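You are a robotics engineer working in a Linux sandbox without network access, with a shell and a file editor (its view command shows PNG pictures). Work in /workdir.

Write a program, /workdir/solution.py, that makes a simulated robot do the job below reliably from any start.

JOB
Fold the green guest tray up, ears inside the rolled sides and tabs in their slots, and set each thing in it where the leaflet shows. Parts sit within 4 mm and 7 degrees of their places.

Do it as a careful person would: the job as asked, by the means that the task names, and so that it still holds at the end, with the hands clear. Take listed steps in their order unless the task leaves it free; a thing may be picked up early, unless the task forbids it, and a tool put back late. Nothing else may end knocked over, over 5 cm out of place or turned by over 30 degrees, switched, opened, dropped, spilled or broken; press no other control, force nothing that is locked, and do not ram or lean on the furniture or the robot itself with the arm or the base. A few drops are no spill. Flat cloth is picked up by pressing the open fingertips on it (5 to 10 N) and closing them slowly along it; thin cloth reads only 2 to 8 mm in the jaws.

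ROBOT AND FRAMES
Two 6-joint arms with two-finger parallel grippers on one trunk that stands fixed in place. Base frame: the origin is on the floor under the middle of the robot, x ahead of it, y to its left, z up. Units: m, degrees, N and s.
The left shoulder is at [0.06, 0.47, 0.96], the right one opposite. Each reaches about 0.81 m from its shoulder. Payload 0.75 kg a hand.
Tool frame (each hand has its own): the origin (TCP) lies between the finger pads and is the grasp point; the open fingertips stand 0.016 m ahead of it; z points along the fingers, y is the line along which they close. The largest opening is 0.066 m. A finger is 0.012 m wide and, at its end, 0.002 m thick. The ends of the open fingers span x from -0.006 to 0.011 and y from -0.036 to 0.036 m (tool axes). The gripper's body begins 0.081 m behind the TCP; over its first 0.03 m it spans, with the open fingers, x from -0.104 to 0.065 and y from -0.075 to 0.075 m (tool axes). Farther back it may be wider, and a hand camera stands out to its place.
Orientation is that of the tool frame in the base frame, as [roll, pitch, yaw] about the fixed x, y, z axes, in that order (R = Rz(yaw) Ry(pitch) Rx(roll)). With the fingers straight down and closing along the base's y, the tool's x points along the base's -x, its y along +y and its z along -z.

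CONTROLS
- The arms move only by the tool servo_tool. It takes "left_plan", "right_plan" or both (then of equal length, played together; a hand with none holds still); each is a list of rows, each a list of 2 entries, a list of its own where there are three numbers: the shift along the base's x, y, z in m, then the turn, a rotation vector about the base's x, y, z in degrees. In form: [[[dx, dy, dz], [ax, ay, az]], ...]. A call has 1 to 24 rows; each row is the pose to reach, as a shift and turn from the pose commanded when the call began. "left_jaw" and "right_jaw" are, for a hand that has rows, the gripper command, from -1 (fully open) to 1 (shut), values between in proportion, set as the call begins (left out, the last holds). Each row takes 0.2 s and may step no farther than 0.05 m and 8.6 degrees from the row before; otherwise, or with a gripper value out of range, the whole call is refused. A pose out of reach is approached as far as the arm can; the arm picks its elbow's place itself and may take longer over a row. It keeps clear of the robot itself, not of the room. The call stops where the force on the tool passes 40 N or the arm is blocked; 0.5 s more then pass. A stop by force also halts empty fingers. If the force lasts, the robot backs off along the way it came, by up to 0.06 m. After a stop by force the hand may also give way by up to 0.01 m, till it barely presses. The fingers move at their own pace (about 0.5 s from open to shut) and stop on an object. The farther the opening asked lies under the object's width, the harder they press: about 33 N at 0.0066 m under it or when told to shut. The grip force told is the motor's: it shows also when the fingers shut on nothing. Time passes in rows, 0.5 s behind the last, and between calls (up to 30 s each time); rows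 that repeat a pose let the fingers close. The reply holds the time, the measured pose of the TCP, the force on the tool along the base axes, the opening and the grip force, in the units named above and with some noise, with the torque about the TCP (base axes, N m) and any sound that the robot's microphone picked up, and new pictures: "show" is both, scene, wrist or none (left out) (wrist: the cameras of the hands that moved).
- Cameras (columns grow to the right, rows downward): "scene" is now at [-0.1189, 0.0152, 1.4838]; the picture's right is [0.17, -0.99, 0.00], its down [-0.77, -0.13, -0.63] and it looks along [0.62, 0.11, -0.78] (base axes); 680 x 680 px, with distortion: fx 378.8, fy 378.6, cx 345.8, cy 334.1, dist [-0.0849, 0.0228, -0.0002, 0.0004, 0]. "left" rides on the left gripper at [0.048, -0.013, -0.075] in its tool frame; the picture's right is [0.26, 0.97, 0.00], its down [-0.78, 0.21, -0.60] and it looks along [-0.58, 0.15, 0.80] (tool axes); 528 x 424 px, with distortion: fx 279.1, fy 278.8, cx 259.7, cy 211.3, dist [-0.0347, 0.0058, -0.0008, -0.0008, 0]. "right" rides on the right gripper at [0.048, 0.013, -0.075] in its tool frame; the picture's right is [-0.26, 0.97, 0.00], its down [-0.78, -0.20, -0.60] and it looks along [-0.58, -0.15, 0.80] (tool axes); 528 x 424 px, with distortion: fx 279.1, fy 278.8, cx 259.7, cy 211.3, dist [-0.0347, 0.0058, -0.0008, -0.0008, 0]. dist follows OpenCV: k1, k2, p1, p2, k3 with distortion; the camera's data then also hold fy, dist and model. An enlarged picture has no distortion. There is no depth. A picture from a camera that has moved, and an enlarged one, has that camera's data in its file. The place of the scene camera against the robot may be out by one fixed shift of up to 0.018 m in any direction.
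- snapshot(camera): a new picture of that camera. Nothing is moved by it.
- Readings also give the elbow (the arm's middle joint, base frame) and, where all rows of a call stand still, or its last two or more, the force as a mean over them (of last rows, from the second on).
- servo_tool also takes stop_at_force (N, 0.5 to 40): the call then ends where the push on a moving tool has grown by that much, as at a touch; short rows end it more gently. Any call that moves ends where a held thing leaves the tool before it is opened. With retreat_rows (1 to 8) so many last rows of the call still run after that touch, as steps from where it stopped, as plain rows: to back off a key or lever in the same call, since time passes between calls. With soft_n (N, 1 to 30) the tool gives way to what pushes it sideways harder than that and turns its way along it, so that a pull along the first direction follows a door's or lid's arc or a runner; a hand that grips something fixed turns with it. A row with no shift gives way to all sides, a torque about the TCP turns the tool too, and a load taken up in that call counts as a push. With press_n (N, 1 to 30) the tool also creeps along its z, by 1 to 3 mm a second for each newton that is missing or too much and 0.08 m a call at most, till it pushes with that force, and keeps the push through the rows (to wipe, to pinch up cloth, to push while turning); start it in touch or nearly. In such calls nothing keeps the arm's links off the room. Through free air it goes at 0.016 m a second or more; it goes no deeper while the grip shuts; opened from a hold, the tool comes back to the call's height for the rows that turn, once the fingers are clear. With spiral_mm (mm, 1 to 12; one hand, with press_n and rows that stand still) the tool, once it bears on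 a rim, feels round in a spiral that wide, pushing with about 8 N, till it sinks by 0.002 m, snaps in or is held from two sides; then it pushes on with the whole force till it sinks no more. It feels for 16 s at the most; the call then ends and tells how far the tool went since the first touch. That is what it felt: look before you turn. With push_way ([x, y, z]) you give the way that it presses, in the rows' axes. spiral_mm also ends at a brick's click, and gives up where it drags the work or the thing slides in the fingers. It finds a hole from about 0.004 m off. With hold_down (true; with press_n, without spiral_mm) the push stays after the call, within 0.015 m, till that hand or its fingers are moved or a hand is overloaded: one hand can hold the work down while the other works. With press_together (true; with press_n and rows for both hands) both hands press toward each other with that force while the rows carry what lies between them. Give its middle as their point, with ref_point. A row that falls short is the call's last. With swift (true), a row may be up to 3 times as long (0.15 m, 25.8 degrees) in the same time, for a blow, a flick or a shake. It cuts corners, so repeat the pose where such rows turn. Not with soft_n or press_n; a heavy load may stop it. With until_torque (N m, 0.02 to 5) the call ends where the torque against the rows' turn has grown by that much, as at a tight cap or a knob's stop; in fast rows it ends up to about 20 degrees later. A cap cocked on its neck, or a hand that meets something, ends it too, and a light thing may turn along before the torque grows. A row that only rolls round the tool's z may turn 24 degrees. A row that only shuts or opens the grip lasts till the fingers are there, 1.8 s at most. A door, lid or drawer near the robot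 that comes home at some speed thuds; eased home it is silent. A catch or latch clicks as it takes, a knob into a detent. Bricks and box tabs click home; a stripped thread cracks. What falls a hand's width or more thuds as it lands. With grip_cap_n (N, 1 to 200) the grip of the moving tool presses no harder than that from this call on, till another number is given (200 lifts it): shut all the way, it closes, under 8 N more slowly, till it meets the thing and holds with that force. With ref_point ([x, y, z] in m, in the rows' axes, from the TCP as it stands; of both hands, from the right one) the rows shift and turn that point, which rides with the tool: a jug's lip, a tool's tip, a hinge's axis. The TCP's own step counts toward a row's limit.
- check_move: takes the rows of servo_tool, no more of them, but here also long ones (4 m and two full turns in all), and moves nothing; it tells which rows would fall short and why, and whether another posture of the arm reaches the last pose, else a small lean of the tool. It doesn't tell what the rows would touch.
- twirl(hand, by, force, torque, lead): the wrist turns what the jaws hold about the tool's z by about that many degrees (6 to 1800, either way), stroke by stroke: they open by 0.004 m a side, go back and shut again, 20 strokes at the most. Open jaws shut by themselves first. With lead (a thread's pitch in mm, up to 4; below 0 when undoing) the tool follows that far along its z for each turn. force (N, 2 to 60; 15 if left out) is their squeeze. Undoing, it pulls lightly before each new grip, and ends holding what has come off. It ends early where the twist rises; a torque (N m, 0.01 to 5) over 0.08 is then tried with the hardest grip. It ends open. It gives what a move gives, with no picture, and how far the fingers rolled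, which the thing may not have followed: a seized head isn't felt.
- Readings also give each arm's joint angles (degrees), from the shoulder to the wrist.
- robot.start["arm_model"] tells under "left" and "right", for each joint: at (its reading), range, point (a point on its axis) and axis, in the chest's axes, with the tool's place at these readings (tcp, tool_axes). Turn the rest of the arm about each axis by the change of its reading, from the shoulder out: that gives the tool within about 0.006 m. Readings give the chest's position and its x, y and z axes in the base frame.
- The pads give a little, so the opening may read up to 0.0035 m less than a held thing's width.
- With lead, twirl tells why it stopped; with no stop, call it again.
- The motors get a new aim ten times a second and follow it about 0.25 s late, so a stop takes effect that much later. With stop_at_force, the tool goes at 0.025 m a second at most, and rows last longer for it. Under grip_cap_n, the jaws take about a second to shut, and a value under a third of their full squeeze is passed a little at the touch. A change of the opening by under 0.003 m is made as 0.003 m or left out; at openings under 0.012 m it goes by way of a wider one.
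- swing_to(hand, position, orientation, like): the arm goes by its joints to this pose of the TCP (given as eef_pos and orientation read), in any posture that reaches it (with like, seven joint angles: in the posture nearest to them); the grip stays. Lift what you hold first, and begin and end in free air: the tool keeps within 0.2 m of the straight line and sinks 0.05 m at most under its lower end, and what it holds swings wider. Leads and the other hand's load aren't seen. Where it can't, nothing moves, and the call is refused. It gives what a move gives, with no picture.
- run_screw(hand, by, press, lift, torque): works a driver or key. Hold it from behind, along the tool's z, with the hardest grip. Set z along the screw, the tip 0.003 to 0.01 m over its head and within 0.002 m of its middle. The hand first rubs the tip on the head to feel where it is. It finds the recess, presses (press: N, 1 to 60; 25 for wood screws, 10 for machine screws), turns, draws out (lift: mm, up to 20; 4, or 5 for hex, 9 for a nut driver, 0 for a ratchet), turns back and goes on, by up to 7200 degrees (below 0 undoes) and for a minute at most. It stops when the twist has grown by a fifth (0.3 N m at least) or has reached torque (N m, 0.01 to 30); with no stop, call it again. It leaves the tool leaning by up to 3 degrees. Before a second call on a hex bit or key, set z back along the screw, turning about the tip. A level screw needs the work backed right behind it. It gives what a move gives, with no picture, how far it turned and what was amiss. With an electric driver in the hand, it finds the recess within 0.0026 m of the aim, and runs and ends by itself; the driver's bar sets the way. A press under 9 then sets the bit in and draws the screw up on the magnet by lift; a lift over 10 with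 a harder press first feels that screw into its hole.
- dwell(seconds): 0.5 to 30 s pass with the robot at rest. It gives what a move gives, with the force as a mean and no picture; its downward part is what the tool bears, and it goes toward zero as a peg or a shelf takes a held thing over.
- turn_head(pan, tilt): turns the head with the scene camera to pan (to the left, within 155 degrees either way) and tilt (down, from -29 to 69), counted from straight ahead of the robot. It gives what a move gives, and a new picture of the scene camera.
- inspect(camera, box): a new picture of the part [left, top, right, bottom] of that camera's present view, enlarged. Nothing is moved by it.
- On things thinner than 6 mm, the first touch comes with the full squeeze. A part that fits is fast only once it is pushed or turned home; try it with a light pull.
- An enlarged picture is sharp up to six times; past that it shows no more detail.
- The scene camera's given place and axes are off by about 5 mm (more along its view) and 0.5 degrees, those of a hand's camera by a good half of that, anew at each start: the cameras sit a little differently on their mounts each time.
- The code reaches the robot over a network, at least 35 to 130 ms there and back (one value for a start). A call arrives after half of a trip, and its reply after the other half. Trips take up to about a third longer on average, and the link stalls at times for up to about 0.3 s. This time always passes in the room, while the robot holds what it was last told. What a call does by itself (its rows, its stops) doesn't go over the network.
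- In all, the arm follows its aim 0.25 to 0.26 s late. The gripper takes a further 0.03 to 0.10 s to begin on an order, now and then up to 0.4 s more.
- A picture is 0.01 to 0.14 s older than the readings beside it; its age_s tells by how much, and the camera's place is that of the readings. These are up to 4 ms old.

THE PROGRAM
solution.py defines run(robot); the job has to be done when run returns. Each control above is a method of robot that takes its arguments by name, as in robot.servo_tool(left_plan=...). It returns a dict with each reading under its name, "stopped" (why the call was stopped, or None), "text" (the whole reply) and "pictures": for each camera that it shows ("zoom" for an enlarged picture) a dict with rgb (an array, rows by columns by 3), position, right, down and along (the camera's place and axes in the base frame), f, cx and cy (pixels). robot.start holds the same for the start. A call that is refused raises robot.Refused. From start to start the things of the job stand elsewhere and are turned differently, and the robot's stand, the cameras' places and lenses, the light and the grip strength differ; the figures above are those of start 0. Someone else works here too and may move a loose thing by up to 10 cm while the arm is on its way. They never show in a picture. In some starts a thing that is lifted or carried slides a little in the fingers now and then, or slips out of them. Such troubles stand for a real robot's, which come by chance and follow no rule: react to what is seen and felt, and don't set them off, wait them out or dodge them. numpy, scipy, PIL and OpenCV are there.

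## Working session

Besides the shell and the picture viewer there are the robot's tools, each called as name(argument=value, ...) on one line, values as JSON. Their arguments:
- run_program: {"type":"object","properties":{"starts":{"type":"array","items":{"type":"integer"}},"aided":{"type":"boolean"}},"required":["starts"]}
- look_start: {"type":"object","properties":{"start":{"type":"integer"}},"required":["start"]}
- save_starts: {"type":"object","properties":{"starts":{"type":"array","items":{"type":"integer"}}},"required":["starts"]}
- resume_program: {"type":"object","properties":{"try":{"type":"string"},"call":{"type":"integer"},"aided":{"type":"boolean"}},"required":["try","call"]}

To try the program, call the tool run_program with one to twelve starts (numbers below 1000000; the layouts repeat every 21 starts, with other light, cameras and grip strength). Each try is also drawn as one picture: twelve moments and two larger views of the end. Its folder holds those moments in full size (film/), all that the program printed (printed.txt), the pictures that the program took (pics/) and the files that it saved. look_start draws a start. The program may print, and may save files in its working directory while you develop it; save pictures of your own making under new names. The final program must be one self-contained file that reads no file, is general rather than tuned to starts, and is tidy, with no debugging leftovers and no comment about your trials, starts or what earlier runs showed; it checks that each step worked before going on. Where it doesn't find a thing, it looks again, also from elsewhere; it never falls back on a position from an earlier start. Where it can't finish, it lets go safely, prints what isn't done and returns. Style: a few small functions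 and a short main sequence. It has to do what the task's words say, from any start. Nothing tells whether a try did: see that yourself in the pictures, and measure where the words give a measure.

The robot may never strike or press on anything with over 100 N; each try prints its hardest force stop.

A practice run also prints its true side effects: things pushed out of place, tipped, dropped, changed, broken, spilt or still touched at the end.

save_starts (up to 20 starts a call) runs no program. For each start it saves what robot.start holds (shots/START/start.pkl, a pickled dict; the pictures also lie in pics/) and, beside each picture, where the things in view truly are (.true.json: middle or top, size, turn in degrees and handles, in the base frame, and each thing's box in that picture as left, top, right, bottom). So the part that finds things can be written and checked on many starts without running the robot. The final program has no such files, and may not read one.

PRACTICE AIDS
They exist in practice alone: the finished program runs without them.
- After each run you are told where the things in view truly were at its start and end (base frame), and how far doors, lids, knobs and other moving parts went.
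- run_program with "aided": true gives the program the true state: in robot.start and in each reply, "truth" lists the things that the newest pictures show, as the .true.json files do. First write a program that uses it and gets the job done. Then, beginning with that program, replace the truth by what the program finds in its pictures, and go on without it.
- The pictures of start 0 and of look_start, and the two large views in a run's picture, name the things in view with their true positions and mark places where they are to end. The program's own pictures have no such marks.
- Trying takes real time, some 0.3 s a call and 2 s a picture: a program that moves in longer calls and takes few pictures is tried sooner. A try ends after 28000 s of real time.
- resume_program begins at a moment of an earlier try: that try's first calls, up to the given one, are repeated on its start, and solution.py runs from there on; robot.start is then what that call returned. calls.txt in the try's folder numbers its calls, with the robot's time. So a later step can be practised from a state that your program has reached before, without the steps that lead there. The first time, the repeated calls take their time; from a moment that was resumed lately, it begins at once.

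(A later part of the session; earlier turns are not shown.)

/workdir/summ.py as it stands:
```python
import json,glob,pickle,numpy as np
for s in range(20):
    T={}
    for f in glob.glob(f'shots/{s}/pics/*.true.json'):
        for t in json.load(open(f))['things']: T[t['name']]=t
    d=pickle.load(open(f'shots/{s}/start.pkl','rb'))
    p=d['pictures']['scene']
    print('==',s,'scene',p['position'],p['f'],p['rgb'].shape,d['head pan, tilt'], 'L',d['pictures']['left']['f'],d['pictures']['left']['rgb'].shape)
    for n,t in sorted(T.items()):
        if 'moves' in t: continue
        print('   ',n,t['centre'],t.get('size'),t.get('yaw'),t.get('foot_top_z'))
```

```bash
cd /workdir && ls && ls dev && cat dev/kin.py && cat dev/lib.py
```

```text
dev
hm.sh
mk.sh
pics
pre.py
runs
shots
solution.py
start0
summ.py
t1.py
t2.py
t3.py
t4.py
t5.py
t6.py
e1.py
e2.py
e3.py
e4.py
e5.py
e6.py
e7.py
kin.py
lib.py
mont.py
vis.py
import numpy as np
from scipy.spatial.transform import Rotation as Rot
UPPER,FORE,HAND=0.3059,0.300,0.1997
ELB=np.degrees(np.arctan2(0.06,0.3))
def Rz(a): return Rot.from_euler('z',a,degrees=True).as_matrix()
def Ry(a): return Rot.from_euler('y',a,degrees=True).as_matrix()
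def Rx(a): return Rot.from_euler('x',a,degrees=True).as_matrix()
T0=np.array([[0,0,1.],[0,1,0],[-1,0,0]])  # tool axes in wrist frame (x along the forearm)
def shoulder(h): return np.array([0.06,0.47 if h=='left' else -0.47,0.96])
def fk(h,q):
    """q: pan (ccw), upper arm lean from upright, elbow, forearm roll, wrist pitch, tool roll"""
    A=Rz(q[0])@Ry(q[1]); E=shoulder(h)+A@[0,0,UPPER]
    B=A@Ry(q[2]-90); W=E+B@[FORE,0,0]
    R=B@Rx(q[3])@Ry(q[4])@Rx(q[5])@T0
    return W+HAND*R[:,2],R
def ikq(h,p,R,near=None):
    d=p-HAND*R[:,2]-shoulder(h); D=min(np.linalg.norm(d),UPPER+FORE-1e-4)
    pan=np.degrees(np.arctan2(d[1],d[0])); r=np.hypot(d[0],d[1])
    lean=90-np.degrees(np.arctan2(d[2],r)+np.arccos((UPPER**2+D*D-FORE**2)/(2*UPPER*D)))
    el=np.degrees(np.arccos((D*D-UPPER**2-FORE**2)/(2*UPPER*FORE)))
    M=(Rz(pan)@Ry(lean+el-90)).T@R@T0.T
    a,b,c=Rot.from_matrix(M).as_euler('XYX',degrees=True)
    q=np.array([pan,lean,el,a,b,c])
    if near is not None:
        alt=q+[0,0,0,180,-2*b,180]
        q,alt=[near+(x-near+180)%360-180 for x in (q,alt)]
        if np.abs(alt-near).sum()<np.abs(q-near).sum(): q=alt
    return q
import numpy as np, cv2, pickle, os
from scipy.spatial.transform import Rotation as Rot
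np.set_printoptions(precision=4, suppress=True, linewidth=160)
H=('left','right')
def unit(v):
    v=np.asarray(v,float); return v/np.linalg.norm(v)
def rv(axis,deg): return Rot.from_rotvec(unit(axis)*np.radians(deg)).as_matrix()
def frame(z,y):
    z=unit(z); y=np.asarray(y,float); y=unit(y-z*(y@z)); return np.column_stack([np.cross(y,z),y,z])
def proj(p,P):
    d=np.atleast_2d(P)-p['position']
    x,y,z=d@p['right'],d@p['down'],d@p['along']
    x=x/z;y=y/z
    if 'dist' in p:
        k1,k2,p1,p2,k3=p['dist']; r=x*x+y*y; s=1+k1*r+k2*r*r+k3*r**3
        x,y=x*s+2*p1*x*y+p2*(r+2*x*x), y*s+p1*(r+2*y*y)+2*p2*x*y
    return np.c_[p['cx']+p['f']*x,p['cy']+p.get('fy',p['f'])*y]
class Bot:
    def __init__(s,robot):
        s.robot=robot; s.r=robot.start; s.truth={}; s.cams={}; s.note(robot.start)
    def note(s,r):
        if 'left_eef_pos' in r: s.r=r
        for t in r.get('truth') or []: s.truth[t['name'].replace('green guest ','')]=t
        for k,v in (r.get('pictures') or {}).items():
            if k!='zoom': s.cams[k]=v
        return r
    def pos(s,h): return np.array(s.r[h+'_eef_pos'])
    def R(s,h): return Rot.from_euler('xyz',s.r[h+'_orientation'],degrees=True).as_matrix()
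    def F(s,h): return np.array(s.r[h+'_ft_force'])
    def tip(s,h): return s.pos(h)+0.016*s.R(h)[:,2]
    def servo(s,**k): return s.note(s.robot.servo_tool(**k))
    def shift(s,h,d,rot=(0,0,0),n=None,step=0.02,hold=0,jaw=None,**k):
        d=np.array(d,float); rot=np.array(rot,float)
        n=n or max(1,int(np.ceil(max(np.linalg.norm(d)/step,np.linalg.norm(rot)/8))))
        rows=[[list(d*(i+1)/n),list(rot*(i+1)/n)] for i in range(n)]
        rows+=rows[-1:]*hold
        k[h+'_plan']=rows
        if jaw is not None: k[h+'_jaw']=jaw
        return s.servo(**k)
    def go(s,h,tip,R=None,step=0.03,it=1,jaw=None,**k):
        for _ in range(it):
            R_=s.R(h) if R is None else R
            d=np.array(tip)-0.016*R_[:,2]-s.pos(h); rot=Rot.from_matrix(R_@s.R(h).T).as_rotvec(degrees=True)
            n=max(1,int(np.ceil(max(np.linalg.norm(d)/step,np.linalg.norm(rot)/8))))
            m=int(np.ceil(n/24))
            for j in range(m): r=s.shift(h,d/m,rot/m,n=int(np.ceil(n/m)),jaw=jaw,**k)
        return r
    def say(s,h,tag=''):
        print(tag,h,'t',s.r['clock'],'tip',s.tip(h),'z',s.R(h)[:,2],'F',s.F(h),'op',s.r[h+'_opening'],'stop',s.r['stopped'])
    def zoom(s,P,size=0.15,cam='scene'):
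        p=s.cams[cam]; u,v=proj(p,P)[0]; w=p['f']*size/((np.array(P)-p['position'])@p['along'])/2
        return s.note(s.robot.inspect(camera=cam,box=[int(u-w),int(v-w),int(u+w),int(v+w)]))['pictures']['zoom']
    def angles(s,tag=''):
        t=s.truth.get('tray',{})
        print(tag,'tray',t.get('centre'),t.get('yaw'),t.get('tilt'),{''.join(w[0] for w in k.split()[1:]):v['now'] for k,v in sorted(s.truth.items()) if 'now' in v})
def ik(h,tip,R):
    """joint angles (pan, shoulder, elbow, roll, pitch) and wrist distance"""
    sg=1 if h=='left' else -1
    S=np.array([0.06,0.47*sg,0.96]); W=np.array(tip)-0.216*R[:,2]; d=W-S; D=np.linalg.norm(d)
    a,c=0.3058,0.300
    if D>a+c: return D,None
    r=np.hypot(d[0],d[1]); u=np.array([d[0]/r,d[1]/r,0]); el=np.arctan2(d[2],r)+np.arccos((a*a+D*D-c*c)/(2*a*D))
    E=S+a*(np.cos(el)*u+np.sin(el)*np.array([0,0,1])); f=(W-E)/c
    return D,dict(E=E,W=W,bend=np.degrees(np.arccos(f@R[:,2])),sh=90-np.degrees(el))
BAND=np.array([0.1,0.72,0.43,0.15,0.2,0.1]); SAG=np.array([0,-0.78,-0.62,0,0,0.])
DOWN=np.diag([-1.,1,-1])
def slerp(A,B,t): return Rot.from_rotvec(Rot.from_matrix(B@A.T).as_rotvec()*t).as_matrix()@A
def angle(A,B): return np.degrees(Rot.from_matrix(A@B.T).magnitude())
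class Arm:
    def __init__(s,b,h,off=np.zeros(6)):
        s.b,s.h=b,h; s.off=np.array(off,float); s.pt=np.array([0,0,0.016])
        s.cp,s.cR=b.pos(h)+[0.002,-0.0015 if h=='left' else 0.0015,0.007],DOWN.copy(); s.bias=SAG.copy(); s.s=np.zeros(6)
        s.qd=ikq(h,b.pos(h),b.R(h))+s.off
        s.tip,s.R=s.now(); s.band=BAND.copy(); s.log=[]
    def q(s): return ikq(s.h,s.b.pos(s.h),s.b.R(s.h),s.qd-s.off)+s.off
    def now(s):
        p,R=fk(s.h,s.q()); return p+R@s.pt,R
    def use(s,pt):
        pt=np.array(pt)/1000; s.tip=s.tip+s.R@(pt-s.pt); s.pt=pt
    def rows(s,poses):
        out=[]; p0,R0=s.cp,s.cR
        for tip,R in poses:
            q=ikq(s.h,tip-R@s.pt,R,s.qd); s.s=np.clip(s.s+(q-s.qd)/0.06,-1,1); s.qd=q
            s.cp,s.cR=fk(s.h,q-s.off+s.bias+s.band*s.s); s.tip,s.R=tip,R
            out.append([list(s.cp-p0),list(Rot.from_matrix(s.cR@R0.T).as_rotvec(degrees=True))])
        return out
    def line(s,way,step=0.02):
        out=[]; p0,R0=s.tip,s.R
        for p,R in way:
            p=np.array(p,float); R=R0 if R is None else R
            n=max(1,int(np.ceil(max(np.linalg.norm(p-p0)/step,angle(R,R0)/5))))
            out+=[(p0+(p-p0)*(i+1)/n,slerp(R0,R,(i+1)/n)) for i in range(n)]; p0,R0=p,R
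        return out
    def play(s,poses,jaw=None,**k):
        if jaw is not None: k[s.h+'_jaw']=jaw
        for i in range(0,len(poses),24):
            k[s.h+'_plan']=s.rows(poses[i:i+24]); r=s.b.servo(**k)
            if r['stopped']: print('STOP',s.h,r['stopped'])
        s.log.append((s.qd,ikq(s.h,s.cp,s.cR,s.qd),s.q(),s.s.copy(),s.b.F(s.h),np.array(r[s.h+'_ft_torque'])))
        return r
    def to(s,p,R=None,step=0.02,learn=0,**k):
        r=s.play(s.line([(p,R)],step),**k)
        if learn: s.learn(learn)
        return r
    def learn(s,g=1.):
        e=s.qd-s.q(); s.bias+=g*np.clip(e,-1,1)*(np.abs(s.s)>0.99)
    def err(s): return s.now()[0]-s.tip
    def say(s,tag=''):
        p,R=s.now(); T=s.b.T
        print(tag,s.h[0],'tip',np.round(T.loc(p)*1000,1),'err',np.round(T.R.T@s.err()*1000,1),round(angle(s.R,R),1),'F',np.round(T.R.T@s.b.F(s.h),1),'op',s.b.r[s.h+'_opening'])
class Tray:
    def __init__(s,c,yaw): s.c=np.array([c[0],c[1],0.74]); s.yaw=yaw; s.R=Rz(yaw)
    def p(s,x,y,z): return s.c+s.R@[x/1000,y/1000,z/1000]
    def loc(s,p): return s.R.T@(p-s.c)
    def tool(s,lean_x,lean_y,xaz):
        """tool pointing down, its tip leading by lean_x/lean_y degrees along the tray's x/y; xaz: azimuth of the tool's x"""
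        z=unit([np.tan(np.radians(lean_x)),np.tan(np.radians(lean_y)),-1]); x=np.array([np.cos(np.radians(xaz)),np.sin(np.radians(xaz)),0])
        y=np.cross([0,0,-1],x)
        if abs(lean_x*x[0]+lean_y*x[1])>=0: x=unit(np.cross(y,z)); y=np.cross(z,x)
        return s.R@np.column_stack([x,y,z])
OFF13={'left':[-0.55,0.51,-0.38,3.08,1.53,-1.16],'right':[2.25,1.09,-0.63,-6.9,-1.02,0.13]}
def setup(robot,state=None,off=OFF13):
    b=Bot(robot); A={h:Arm(b,h,off[h]) for h in H}
    if state:
        st=pickle.load(open(state,'rb')); b.cams={**st['cams'],**b.cams}; b.truth={**st['truth'],**b.truth}
        for h in H: A[h].__dict__.update(st[h])
    b.A=A; t=b.truth['tray']; b.T=Tray(t['centre'],t['yaw']%180-90); b.flip=t['yaw']>0
    return b,A['left'],A['right'],b.T
def save(b,name='state.pkl'):
    pickle.dump({'cams':b.cams,'truth':b.truth,**{h:{k:v for k,v in a.__dict__.items() if k not in('b','log')} for h,a in b.A.items()}},open(name,'wb'))
def look(b,tag='',P=None,size=0.4,cam=None):
    b.truth={k:v for k,v in b.truth.items() if 'now' not in v}
    if cam: b.note(b.robot.snapshot(camera=cam))
    else: b.zoom(b.T.c+[0.02,0,0.01] if P is None else P+[0.025,0,0],size)
    t=b.truth['tray']
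    sw=str.maketrans('lrfb','rlbf') if b.flip else {}
    print('   ',tag,'tray',t['centre'],t['yaw'],t['tilt'],' '.join(sorted(''.join(w[0] for w in k.split()[1:]).translate(sw)+'=%.0f'%v['now'] for k,v in b.truth.items() if 'now' in v and abs(v['now'])>0.4)))
def retray(b):
    t=b.truth['tray']; b.T.__init__(t['centre'],t['yaw']%180-90)
def press(a,T,x,y,R,depth=8,jaw=1):
    a.to(T.p(x,y,60),R,jaw=jaw); a.to(T.p(x,y,20),learn=1); a.to(T.p(x,y,10),learn=1);a.to(T.p(x,y,6),learn=1)
    a.to(T.p(x,y,-depth),step=0.004)
```

```bash
cd /workdir && cat dev/vis.py && cat dev/e7.py && cat mk.sh hm.sh pre.py && cat dev/e4.py
```

```text
from scipy.optimize import least_squares
from scipy.ndimage import map_coordinates, gaussian_filter1d
TABLE=0.74; CARD=0.0016
def rmat(v): return Rot.from_rotvec(v).as_matrix()
def outline(step=0.004):
    """points on the flat blank's edges and their outward normals"""
    segs=[[(0.0975,0),(0.0975,0.103)],[(0.0957,0.104),(0.0937,0.129)],[(0.0937,0.129),(0.0805,0.154)],[(0.0805,0.154),(0.0615,0.154)],
          [(0.053,0.156),(0.0503,0.1915)],[(0.0503,0.1915),(0.041,0.1915)],[(0.018,0.1915),(0,0.1915)],
          [(0.0175,0.0985),(0.0175,0.102)],[(0.0175,0.102),(0.041,0.102)],[(0.041,0.102),(0.041,0.0985)],[(0.041,0.0985),(0.0175,0.0985)]]
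    P=[];N=[];I=[]
    for i,(a,b) in enumerate(segs):
        a,b=np.array(a),np.array(b); L=np.linalg.norm(b-a); d=(b-a)/L; n=max(1,int(L/step))
        for t in (np.arange(n)+0.5)/n:
            for sx in (1,-1):
                for sy in (1,-1):
                    p=a+(b-a)*t; P.append([p[0]*sx,p[1]*sy,CARD]); N.append([d[1]*sx,-d[0]*sy,0]); I.append(i)
    return np.array(P),np.array(N),np.array(I)
def moved(pic,x,about):
    R=rmat(x[3:6]); o=dict(pic); o['position']=about+R@(pic['position']-about)+x[:3]
    for k in ('right','down','along'): o[k]=R@pic[k]
    return o
def edges(pic,P,N,reach):
    im=pic['rgb'].astype(np.float32); g=im[...,1]-im[...,0]; v=im.mean(2)
    uv=proj(pic,P); t=proj(pic,P+np.cross(N,[0,0,1])*1e-3)-uv; n=np.c_[t[:,1],-t[:,0]]; n/=np.linalg.norm(n,axis=1)[:,None]
    n*=np.sign(((proj(pic,P+N*1e-3)-uv)*n).sum(1))[:,None]
    s=np.arange(-reach-4,reach+4.1,0.5); X=uv[:,None]+s[None,:,None]*n[:,None]
    G=sum(map_coordinates(g,[X[...,1]+k*n[:,None,0],X[...,0]-k*n[:,None,1]],order=1,cval=np.nan) for k in (-1,0,1))/3
    V=map_coordinates(v,[X[...,1],X[...,0]],order=1,cval=np.nan)
    D=-gaussian_filter1d(np.nan_to_num(G),2,axis=1,order=1)
    ok=np.zeros_like(D,bool); ok[:,8:-8]=(G[:,2:-14]>15)&(G[:,13:-3]<0.4*G[:,2:-14])&(V[:,16:]>0.85*V[:,:-16])
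    D2=np.where(ok,D,0)/(1+(s/reach)**2); j=D2.argmax(1).clip(1,len(s)-2); i=np.arange(len(P))
    a,b,c=D[i,j-1],D[i,j],D[i,j+1]; good=(D2[i,j]>1)&(b>=a)&(b>=c)&((P-pic['position'])@pic['along']>0.02)
    off=s[j]+0.25*(a-c)/np.minimum(a-2*b+c,-1e-6)
    return uv+off[:,None]*n,n,good
def fit_cam(pic,P,N,about,reaches=(30,20,10,5,3),x0=None,prior=(0.01,0.08)):
    x=np.zeros(6) if x0 is None else x0.copy(); w=np.repeat(1/np.array(prior),3)
    for reach in reaches:
        E,n,good=edges(moved(pic,x,about),P,N,reach)
        if good.sum()<10: return x,0,9,None
        f=lambda x:np.r_[((proj(moved(pic,x,about),P[good])-E[good])*n[good]).sum(1)/(reach/6),x*w]
        sol=least_squares(f,x,loss='cauchy',x_scale=1/w); x=sol.x
    r=sol.fun[:-6]*reach/6
    return x,int((np.abs(r)<1).sum()),np.median(np.abs(r)),(good,r,sol.jac)
def press(a,T,x,y,R,depth=8):
    a.to(T.p(x,y,60),R,jaw=1); a.to(T.p(x,y,20),learn=1); a.to(T.p(x,y,10),learn=1);a.to(T.p(x,y,6),learn=1)
    a.to(T.p(x,y,-depth),step=0.004)
def run(robot):
    b,L,R,T=setup(robot); y=50
    press(R,T,0,0,T.tool(0,25,-90),6); R.say()
    R.to(T.p(-92,0,-6),step=0.01); R.say(); R.to(T.p(-92,0,30)); look(b); retray(b)
    press(R,T,-35,-30,T.tool(0,30,-90),8); R.say(); look(b); retray(b)
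    L.to(T.p(-135,y,40),T.tool(45,0,90),jaw=1); L.to(T.p(-125,y,-20),learn=1); L.to(T.p(-85,y,-20),learn=1); L.to(T.p(-85,y,-12),learn=1); L.say()
    def arc(a,r=30): return T.p(-56-r*np.cos(np.radians(a)),y,r*np.sin(np.radians(a)))
    for top in (15,30,50,70,90,110):
        for a in np.linspace(max(top-40,0),top,4): L.to(arc(a),step=0.004)
        L.say(top); look(b,'held')
        L.to(arc(max(top-60,-25)),step=0.01); L.say(); look(b,'free')
    save(b)
#!/bin/bash
cat dev/kin.py dev/lib.py dev/vis.py dev/$1.py > solution.py
#!/bin/bash
# hm.sh run pattern [cols] [size]
python3 - "$@" <<'P'
import sys,glob,cv2,numpy as np
d=glob.glob(f'/workdir/runs/{sys.argv[1]}*')[0]; pat=sys.argv[2]
fs=sorted(f for p in pat.split(',') for f in glob.glob(f'{d}/pics/*{p}*.png') if '/000_' not in f)
c=int(sys.argv[3]) if len(sys.argv)>3 else 3; S=int(sys.argv[4]) if len(sys.argv)>4 else 420
if len(sys.argv)>5: fs=eval('fs['+sys.argv[5]+']')
ims=[cv2.imread(f) for f in fs]; Hh=max(int(i.shape[0]*S/i.shape[1]) for i in ims); out=[]
for f,im in zip(fs,ims):
    im=cv2.resize(im,(S,int(im.shape[0]*S/im.shape[1])),interpolation=cv2.INTER_AREA); o=np.zeros((Hh,S,3),np.uint8); o[:im.shape[0]]=im
    cv2.putText(o,f.split('/')[-1][:-4],(4,14),0,0.45,(0,255,255),1); out.append(o)
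while len(out)%c: out.append(np.zeros((Hh,S,3),np.uint8))
cv2.imwrite('/workdir/pics/m.png',np.vstack([np.hstack(out[i:i+c]) for i in range(0,len(out),c)])); print(len(fs))
P
import sys
for f in ('kin','lib','vis'): exec(open(f'/workdir/dev/{f}.py').read())
np.set_printoptions(precision=2, suppress=True, linewidth=170)
def run(robot):
    b=Bot(robot); rng=np.random.default_rng(0); T=b.truth['tray']; c=np.array(T['centre']); out=[]
    A={h:Arm(b,h) for h in H}
    for h,sg in (('left',1),('right',-1)): A[h].to([0.33,0.33*sg,0.95],DOWN,learn=1)
    for h,sg in (('left',1),('right',-1)):
        a=A[h]; n=0
        while n<22:
            tip=c+[rng.uniform(-0.1,0.0),sg*rng.uniform(0.0,0.16),rng.uniform(0.07,0.15)]
            az=np.radians(rng.uniform(10,100)); tl=np.radians(rng.uniform(0,45))
            z=np.array([np.sin(tl)*np.cos(az),-sg*np.sin(tl)*np.sin(az),-np.cos(tl)])
            ro=np.radians(rng.uniform(10,120)); x=np.array([-np.cos(ro),sg*np.sin(ro),0])
            R=frame(z,np.cross(z,x))
            D,k=ik(h,tip,R)
            if D>0.59: continue
            n+=1
            a.to(tip,R); r=a.to(tip,R,show='wrist'); a.say()
            out.append((h,{k:v for k,v in r.items() if k!='truth'},a.log[-1])); a.learn(0.5)
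        a.to([0.33,0.33*sg,0.95],DOWN)
    b.note(robot.snapshot(camera='scene'))
    z=b.zoom(c,0.45)
    pickle.dump((out,T,z,b.cams['scene']),open('out.pkl','wb'))
```

View /workdir/start0/pics/000_scene.png

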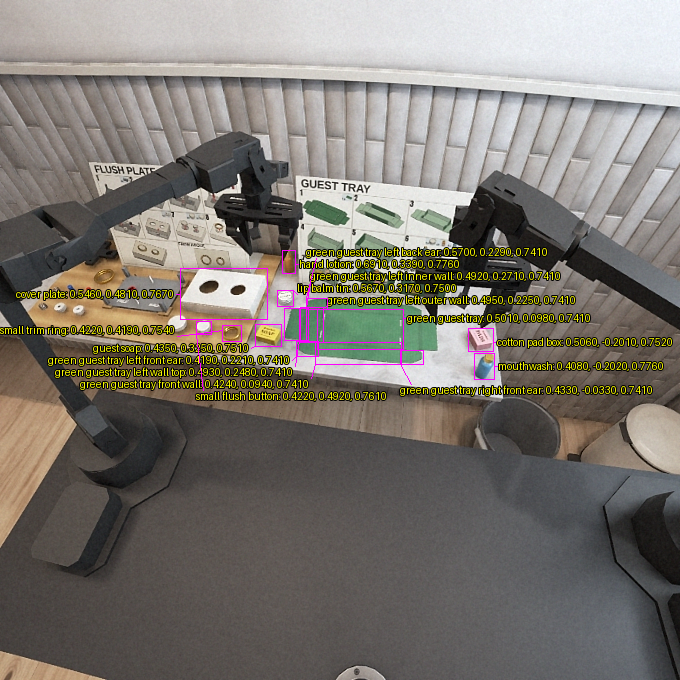

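```bash
cd /workdir && ls runs runs/003_start0/pics && python3 -c "
import json,glob
f=glob.glob('shots/13/pics/*scene*true.json')[0]
for t in json.load(open(f)) if isinstance(json.load(open(f)),list) else json.load(open(f)).values():
    print(t)
" | cut -c1-600; python3 summ.py | head -80
```

```text
runs:
002_start1
003_start0
004_start0
005_start0
006_start13
007_start13
008_start13
009_start13
010_start13
011_start13
012_start13
013_start13
014_start13
015_start13

runs/003_start0/pics:
000_left.json
000_left.png
000_right.json
000_right.png
000_scene.json
000_scene.png
001_scene.json
001_scene.png
002_zoom.json
002_zoom.png
003_zoom.json
003_zoom.png
004_zoom.json
004_zoom.png
005_zoom.json
005_zoom.png
006_zoom.json
006_zoom.png
007_zoom.json
007_zoom.png
0.0
[{'name': 'green guest tray', 'centre': [0.446, 0.026, 0.741], 'size': [0.211, 0.112, 0.002], 'yaw': 92.0, 'tilt': 0, 'foot_top_z': [0.74, 0.742], 'box': [327, 377, 401, 414]}, {'name': 'mouthwash', 'centre': [0.43, -0.191, 0.776], 'size': [0.031, 0.031, 0.072], 'yaw': -98.0, 'tilt': 0, 'foot_top_z': [0.74, 0.812], 'box': [433, 390, 449, 412]}, {'name': 'hand lotion', 'centre': [0.634, 0.318, 0.776], 'size': [0.031, 0.031, 0.072], 'yaw': -48.0, 'tilt': 0, 'foot_top_z': [0.74, 0.812], 'box': [284, 336, 291, 345]}, {'name': 'guest soap', 'centre': [0.378, 0.306, 0.751], 'size': [0.054, 0.038, 0.
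== 0 scene [-0.1189  0.0152  1.4838] 378.8 (680, 680, 3) [9.8, 51.2] L 279.1 (424, 528, 3)
    cotton pad box [0.506, -0.201, 0.752] [0.05, 0.042, 0.024] -158.0 [0.74, 0.764]
    cover plate [0.546, 0.481, 0.767] [0.196, 0.13, 0.037] -90.0 [0.749, 0.786]
    green guest tray [0.501, 0.098, 0.741] [0.211, 0.112, 0.002] -87.0 [0.74, 0.742]
    guest soap [0.435, 0.325, 0.751] [0.054, 0.038, 0.022] -99.0 [0.74, 0.762]
    hand lotion [0.691, 0.339, 0.776] [0.031, 0.031, 0.072] 162.0 [0.74, 0.812]
    lip balm tin [0.567, 0.317, 0.75] [0.043, 0.043, 0.02] -67.0 [0.74, 0.76]
    mouthwash [0.408, -0.202, 0.776] [0.031, 0.031, 0.072] 123.0 [0.74, 0.812]
    small flush button [0.422, 0.492, 0.761] [0.034, 0.034, 0.024] -90.0 [0.749, 0.773]
    small trim ring [0.422, 0.419, 0.754] [0.046, 0.046, 0.011] -90.0 [0.749, 0.76]
== 1 scene [-0.1282  0.022   1.4752] 294.3 (680, 680, 3) [15.6, 56.9] L 279.1 (424, 528, 3)
    cotton pad box [0.467, -0.155, 0.752] [0.05, 0.042, 0.024] -108.0 [0.74, 0.764]
    green guest tray [0.485, 0.152, 0.741] [0.211, 0.112, 0.002] -77.0 [0.74, 0.742]
    guest soap [0.398, 0.375, 0.751] [0.054, 0.038, 0.022] 139.0 [0.74, 0.762]
    hand lotion [0.577, 0.352, 0.776] [0.031, 0.031, 0.072] -33.0 [0.74, 0.812]
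    lip balm tin [0.487, 0.361, 0.751] [0.043, 0.043, 0.02] -159.0 [0.739, 0.763]
    mouthwash [0.588, -0.129, 0.776] [0.031, 0.031, 0.072] -104.0 [0.74, 0.812]
    small trim ring [0.422, 0.469, 0.754] [0.046, 0.046, 0.011] -90.0 [0.749, 0.76]
== 2 scene [-0.127   0.008   1.4737] 316.1 (680, 680, 3) [5.7, 58.0] L 279.1 (424, 528, 3)
    cotton pad box [0.477, -0.285, 0.752] [0.05, 0.042, 0.024] 148.0 [0.74, 0.764]
    green guest tray [0.465, -0.042, 0.741] [0.211, 0.112, 0.002] -83.0 [0.74, 0.742]
    guest soap [0.426, 0.232, 0.751] [0.054, 0.038, 0.022] 4.0 [0.74, 0.762]
    hand lotion [0.568, 0.231, 0.776] [0.031, 0.031, 0.072] -153.0 [0.74, 0.812]
    lip balm tin [0.505, 0.22, 0.75] [0.043, 0.043, 0.02] -16.0 [0.74, 0.76]
    mouthwash [0.572, -0.307, 0.776] [0.031, 0.031, 0.072] 107.0 [0.74, 0.812]
== 3 scene [-0.1294  0.0132  1.4722] 336.5 (680, 680, 3) [9.6, 59.1] L 279.1 (424, 528, 3)
    cotton pad box [0.636, -0.182, 0.752] [0.05, 0.042, 0.024] 111.0 [0.74, 0.764]
    green guest tray [0.468, 0.07, 0.741] [0.211, 0.112, 0.002] -94.0 [0.74, 0.742]
    guest soap [0.435, 0.32, 0.751] [0.054, 0.038, 0.022] -90.0 [0.74, 0.762]
    hand lotion [0.38, 0.304, 0.776] [0.031, 0.031, 0.072] -148.0 [0.74, 0.812]
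    lip balm tin [0.547, 0.316, 0.75] [0.043, 0.043, 0.02] -134.0 [0.74, 0.76]
    mouthwash [0.406, -0.169, 0.776] [0.031, 0.031, 0.072] -83.0 [0.74, 0.812]
== 4 scene [-0.1103  0.0195  1.4973] 366.0 (680, 680, 3) [11.4, 42.9] L 279.1 (424, 528, 3)
    cotton pad box [0.382, -0.145, 0.752] [0.05, 0.042, 0.024] -36.0 [0.74, 0.764]
    cover plate [0.496, 0.531, 0.767] [0.196, 0.13, 0.037] -90.0 [0.749, 0.786]
    green guest tray [0.442, 0.091, 0.741] [0.211, 0.112, 0.002] -104.0 [0.74, 0.742]
    guest soap [0.356, 0.34, 0.751] [0.054, 0.038, 0.022] -107.0 [0.74, 0.762]
    hand lotion [0.62, 0.346, 0.776] [0.031, 0.031, 0.072] 85.0 [0.74, 0.812]
    lip balm tin [0.473, 0.372, 0.75] [0.043, 0.043, 0.02] -105.0 [0.74, 0.76]
    mouthwash [0.473, -0.148, 0.776] [0.031, 0.031, 0.072] -122.0 [0.74, 0.812]
    small trim ring [0.372, 0.469, 0.754] [0.046, 0.046, 0.011] -90.0 [0.749, 0.76]
== 5 scene [-0.121  -0.0171  1.4816] 345.0 (680, 680, 3) [-11.3, 52.6] L 279.1 (424, 528, 3)
    cotton pad box [0.395, -0.269, 0.752] [0.05, 0.042, 0.024] -104.0 [0.74, 0.764]
    green guest tray [0.437, -0.02, 0.741] [0.211, 0.112, 0.002] -96.0 [0.74, 0.742]
    guest soap [0.354, 0.185, 0.751] [0.054, 0.038, 0.022] 102.0 [0.74, 0.762]
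    hand lotion [0.592, 0.191, 0.776] [0.031, 0.031, 0.072] -15.0 [0.74, 0.812]
    lip balm tin [0.437, 0.229, 0.75] [0.043, 0.043, 0.02] -98.0 [0.74, 0.76]
    mouthwash [0.483, -0.284, 0.776] [0.031, 0.031, 0.072] -2.0 [0.74, 0.812]
== 6 scene [-0.1152 -0.0148  1.4886] 364.0 (680, 680, 3) [-9.1, 48.2] L 279.1 (424, 528, 3)
    cotton pad box [0.313, -0.269, 0.752] [0.05, 0.042, 0.024] 47.0 [0.74, 0.764]
    green guest tray [0.401, -0.031, 0.741] [0.211, 0.112, 0.002] -100.0 [0.74, 0.742]
    guest soap [0.332, 0.22, 0.751] [0.054, 0.038, 0.022] -89.0 [0.74, 0.762]
    guest tray leaflet [0.592, -0.045, 0.888] [0.42, 0.115, 0.296] -90.0 [0.74, 1.036]
    hand lotion [0.544, 0.204, 0.776] [0.031, 0.031, 0.072] 80.0 [0.74, 0.812]
    lip balm tin [0.272, 0.233, 0.75] [0.043, 0.043, 0.02] 176.0 [0.74, 0.76]
    mouthwash [0.418, -0.287, 0.776] [0.031, 0.031, 0.072] 80.0 [0.74, 0.812]
== 7 scene [-0.1081 -0.0259  1.5039] 296.0 (680, 680, 3) [-14.7, 39.2] L 279.1 (424, 528, 3)
    cotton pad box [0.453, -0.351, 0.752] [0.05, 0.042, 0.024] 129.0 [0.74, 0.764]
    green guest tray [0.452, -0.073, 0.741] [0.211, 0.112, 0.002] -106.0 [0.74, 0.742]
    guest soap [0.445, 0.155, 0.751] [0.054, 0.038, 0.022] 37.0 [0.74, 0.762]
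    guest tray leaflet [0.677, -0.1, 0.888] [0.42, 0.115, 0.296] -92.0 [0.74, 1.036]
    hand lotion [0.639, 0.179, 0.776] [0.031, 0.031, 0.072] 81.0 [0.74, 0.812]
    lip balm tin [0.541, 0.172, 0.75] [0.043, 0.043, 0.02] -62.0 [0.74, 0.76]
    mouthwash [0.544, -0.305, 0.776] [0.031, 0.031, 0.072] -22.0 [0.74, 0.812]
== 8 scene [-1.207e-01 -1.400e-03  1.480e+00] 352.9 (680, 680, 3) [-1.0, 53.6] L 279.1 (424, 528, 3)
    cotton pad box [0.369, -0.282, 0.752] [0.05, 0.042, 0.024] 68.0 [0.74, 0.764]
    green guest tray [0.411, -0.006, 0.741] [0.211, 0.112, 0.002] -105.0 [0.74, 0.742]
    guest soap [0.387, 0.229, 0.751] [0.054, 0.038, 0.022] -102.0 [0.74, 0.762]
    hand lotion [0.625, 0.231, 0.776] [0.031, 0.031, 0.072] -54.0 [0.74, 0.812]
    lip balm tin [0.47, 0.21, 0.75] [0.043, 0.043, 0.02] -83.0 [0.74, 0.76]
    mouthwash [0.481, -0.293, 0.776] [0.031, 0.031, 0.072] -102.0 [0.74, 0.812]
== 9 scene [-0.1212  0.003   1.4795] 295.0 (680, 680, 3) [2.0, 54.0] L 279.1 (424, 528, 3)
    cotton pad box [0.412, -0.194, 0.752] [0.05, 0.042, 0.024] 180.0 [0.74, 0.764]
    cover plate [0.496, 0.481, 0.767] [0.196, 0.13, 0.037] -90.0 [0.749, 0.786]
    green guest tray [0.44, 0.057, 0.741] [0.211, 0.112, 0.002] -100.0 [0.74, 0.742]
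    guest soap [0.619, 0.327, 0.751] [0.054, 0.038, 0.022] -55.0 [0.74, 0.762]
    guest tray leaflet [0.632, 0.055, 0.888] [0.42, 0.115, 0.296] -90.0 [0.74, 1.036]
    hand lotion [0.402, 0.296, 0.776] [0.031, 0.031, 0.072] 113.0 [0.74, 0.812]
    lip balm tin [0.515, 0.322, 0.75] [0.043, 0.043, 0.02] -91.0 [0.74, 0.76]
    mouthwash [0.344, -0.151, 0.776] [0.031, 0.031, 0.072] -65.0 [0.74, 0.812]
```

View /workdir/runs/003_start0/pics/002_zoom.png

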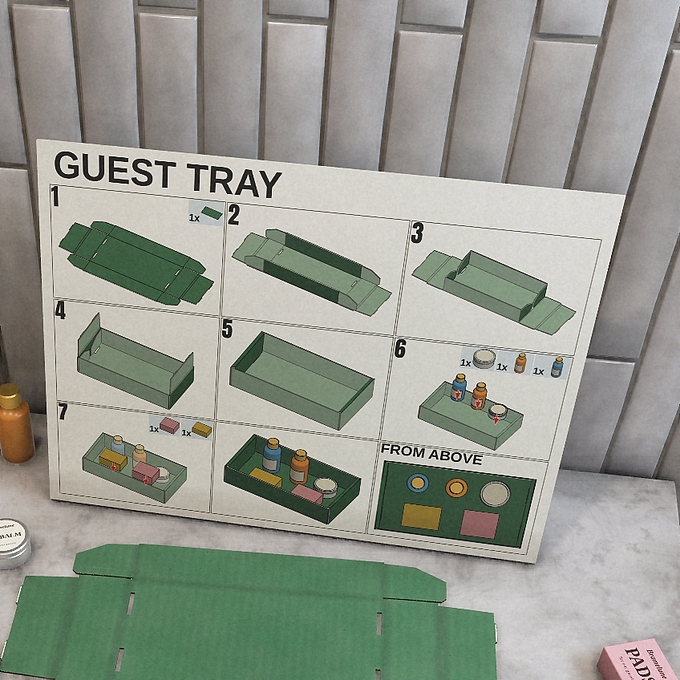

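View /workdir/runs/003_start0/pics/003_zoom.png

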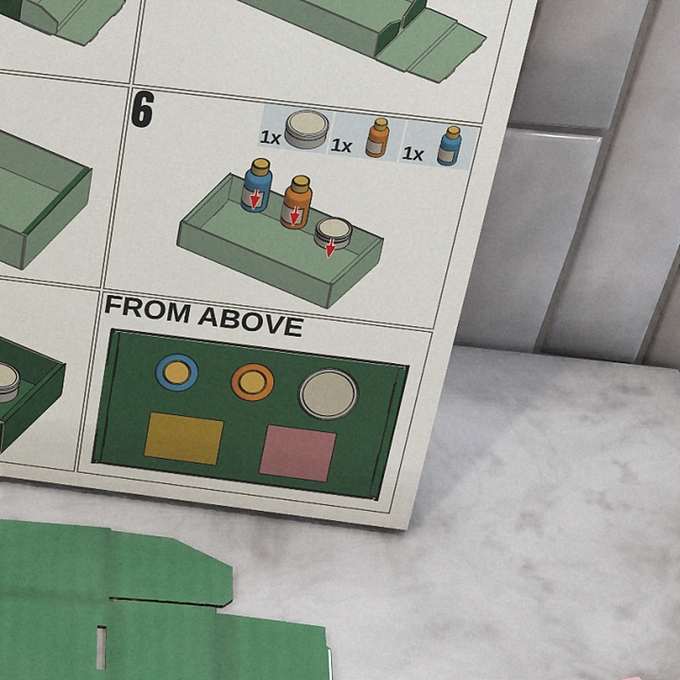

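View /workdir/runs/003_start0/pics/004_zoom.png

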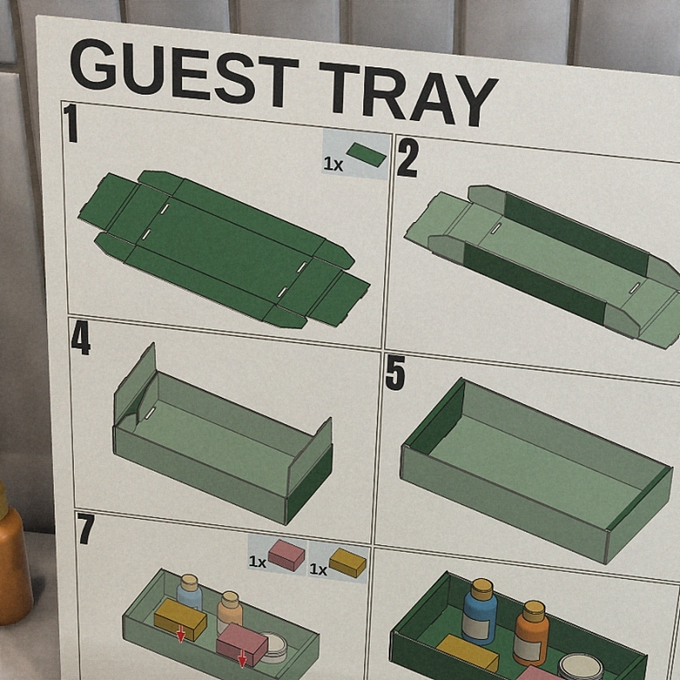

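```bash
cd /workdir && python3 -c "
import json,glob
f=glob.glob('shots/13/pics/*scene*true.json')[0]
d=json.load(open(f))
print(d.keys())
for k,v in d.items():
    if isinstance(v,list):
        for t in v: print(t)
"; cat dev/e6.py; cat dev/e5.py
```

```text
dict_keys(['time_s', 'things'])
{'name': 'green guest tray', 'centre': [0.446, 0.026, 0.741], 'size': [0.211, 0.112, 0.002], 'yaw': 92.0, 'tilt': 0, 'foot_top_z': [0.74, 0.742], 'box': [327, 377, 401, 414]}
{'name': 'mouthwash', 'centre': [0.43, -0.191, 0.776], 'size': [0.031, 0.031, 0.072], 'yaw': -98.0, 'tilt': 0, 'foot_top_z': [0.74, 0.812], 'box': [433, 390, 449, 412]}
{'name': 'hand lotion', 'centre': [0.634, 0.318, 0.776], 'size': [0.031, 0.031, 0.072], 'yaw': -48.0, 'tilt': 0, 'foot_top_z': [0.74, 0.812], 'box': [284, 336, 291, 345]}
{'name': 'guest soap', 'centre': [0.378, 0.306, 0.751], 'size': [0.054, 0.038, 0.022], 'yaw': -73.0, 'tilt': 0, 'foot_top_z': [0.74, 0.762], 'box': [257, 393, 277, 409]}
{'name': 'cotton pad box', 'centre': [0.346, -0.195, 0.752], 'size': [0.05, 0.042, 0.024], 'yaw': -174.0, 'tilt': 0, 'foot_top_z': [0.74, 0.764], 'box': [433, 420, 454, 442]}
{'name': 'lip balm tin', 'centre': [0.456, 0.304, 0.75], 'size': [0.043, 0.043, 0.02], 'yaw': -111.0, 'tilt': 0, 'foot_top_z': [0.74, 0.76], 'box': [268, 373, 283, 387]}
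{'name': 'green guest tray left back ear', 'centre': [0.374, -0.104, 0.741], 'handles': [[0.379, -0.124, 0.741]], 'moves': 'turns', 'axis': [-1.0, -0.03, 0.0], 'pivot': [0.372, -0.08, 0.741], 'now': 0.0, 'shut_open': [90.0, 0.0], 'box': [400, 415, 419, 427]}
{'name': 'green guest tray right back ear', 'centre': [0.366, 0.151, 0.741], 'handles': [[0.37, 0.171, 0.741]], 'moves': 'turns', 'axis': [1.0, 0.03, 0.0], 'pivot': [0.365, 0.127, 0.741], 'now': 0.0, 'shut_open': [90.0, 0.0], 'box': [308, 407, 328, 420]}
{'name': 'green guest tray left outer wall', 'centre': [0.45, -0.101, 0.741], 'moves': 'turns', 'axis': [-1.0, -0.03, 0.0], 'pivot': [0.449, -0.08, 0.741], 'now': 0.0, 'shut_open': [90.0, 0.0], 'box': [400, 382, 416, 416]}
{'name': 'green guest tray right inner wall', 'centre': [0.44, 0.199, 0.741], 'handles': [[0.44, 0.212, 0.741]], 'moves': 'turns', 'axis': [1.0, 0.03, 0.0], 'pivot': [0.441, 0.178, 0.741], 'now': -0.0, 'shut_open': [90.0, 0.0], 'box': [298, 376, 317, 405]}
{'name': 'green guest tray left wall top', 'centre': [0.451, -0.124, 0.741], 'moves': 'turns', 'axis': [-1.0, -0.03, 0.0], 'pivot': [0.451, -0.122, 0.741], 'now': -0.0, 'shut_open': [90.0, 0.0], 'box': [414, 384, 418, 415]}
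{'name': 'green guest tray right wall top', 'centre': [0.441, 0.176, 0.741], 'moves': 'turns', 'axis': [1.0, 0.03, 0.0], 'pivot': [0.441, 0.174, 0.741], 'now': -0.0, 'shut_open': [90.0, 0.0], 'box': [311, 377, 319, 406]}
{'name': 'green guest tray back wall', 'centre': [0.369, 0.023, 0.741], 'moves': 'turns', 'axis': [-0.03, 1.0, 0.0], 'pivot': [0.39, 0.024, 0.741], 'now': -0.0, 'shut_open': [90.0, 0.0], 'box': [326, 408, 401, 427]}
{'name': 'green guest tray left inner wall', 'centre': [0.451, -0.147, 0.741], 'handles': [[0.452, -0.16, 0.741]], 'moves': 'turns', 'axis': [-1.0, -0.03, 0.0], 'pivot': [0.451, -0.127, 0.741], 'now': -0.0, 'shut_open': [90.0, 0.0], 'box': [415, 385, 432, 416]}
{'name': 'green guest tray right outer wall', 'centre': [0.442, 0.153, 0.741], 'moves': 'turns', 'axis': [1.0, 0.03, 0.0], 'pivot': [0.443, 0.132, 0.741], 'now': 0.0, 'shut_open': [90.0, 0.0], 'box': [313, 376, 332, 408]}
{'name': 'green guest tray right front ear', 'centre': [0.517, 0.156, 0.741], 'handles': [[0.513, 0.175, 0.741]], 'moves': 'turns', 'axis': [1.0, 0.03, 0.0], 'pivot': [0.52, 0.132, 0.741], 'now': 0.0, 'shut_open': [90.0, 0.0], 'box': [317, 367, 335, 377]}
def run(robot):
    b,L,R,T=setup(robot); y=20
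    press(R,T,25,5,T.tool(-5,40,-90),12)
    look(b); retray(b); L.use([0,-34,16])
    for tilt,push,angs in ((10,20,(20,40,60)),(20,20,(25,50,70)),(30,20,(25,50,70)),(10,30,(15,30,45,60,75))):
        print('tilt',tilt,push)
        L.to(T.p(-130,y,40),T.tool(tilt,0,90),jaw=-1); L.to(T.p(-118,y,20),learn=1); L.to(T.p(-110,y,10),learn=1)
        for x,z in ((-106,6),(-103,3),(-101,1),(-99,0),(-97,0)):
            L.to(T.p(x,y,z),learn=1 if z>2 else 0)
        way=[(T.p(-98+push,y+push*0.4,0),L.R)]*2
        for a in angs:
            c,s=np.cos(np.radians(a)),np.sin(np.radians(a)); way.append((T.p(-56+(push-42)*c,y+push*0.4*c,(42-push*0.3)*s),L.R))
        L.play(way); L.say(); look(b,cam='left')
        if abs(b.truth.get('tray back wall',{'now':0})['now'])>5: break
        retray(b)
    L.to(T.p(-130,y,40)); look(b,cam='left')
    save(b)
def run(robot):
    b,L,R,T=setup(robot)
    R.to(T.p(0,-50,60),T.tool(10,25,-90),jaw=1); R.to(T.p(0,-50,20),learn=1); R.to(T.p(0,-50,10),learn=1)
    for z in (3,0,-3,-10): R.to(T.p(0,-50,z)); R.say()
    L.to(T.p(-110,60,60),T.tool(30,0,90),jaw=1); L.to(T.p(-110,60,20),learn=1); L.to(T.p(-110,60,10),learn=1); L.say()
    for z in (2,0,-2,-4): L.to(T.p(-110,60,z)); L.say()
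    look(b,'down')
    for x in (-102,-99,-96,-93): L.to(T.p(x,60,-4)); L.say()
    look(b,'edge',T.p(-90,50,0),0.15)
    for a in (0,5,10,15,20,30,40,50,60):
        r=37; L.to(T.p(-56-r*np.cos(np.radians(a)),60,r*np.sin(np.radians(a)))); L.say(a)
        if a in(10,20,40,60): look(b,a,T.p(-90,50,0),0.15)
    L.to(T.p(-120,60,40)); look(b,'free')
    save(b)
```

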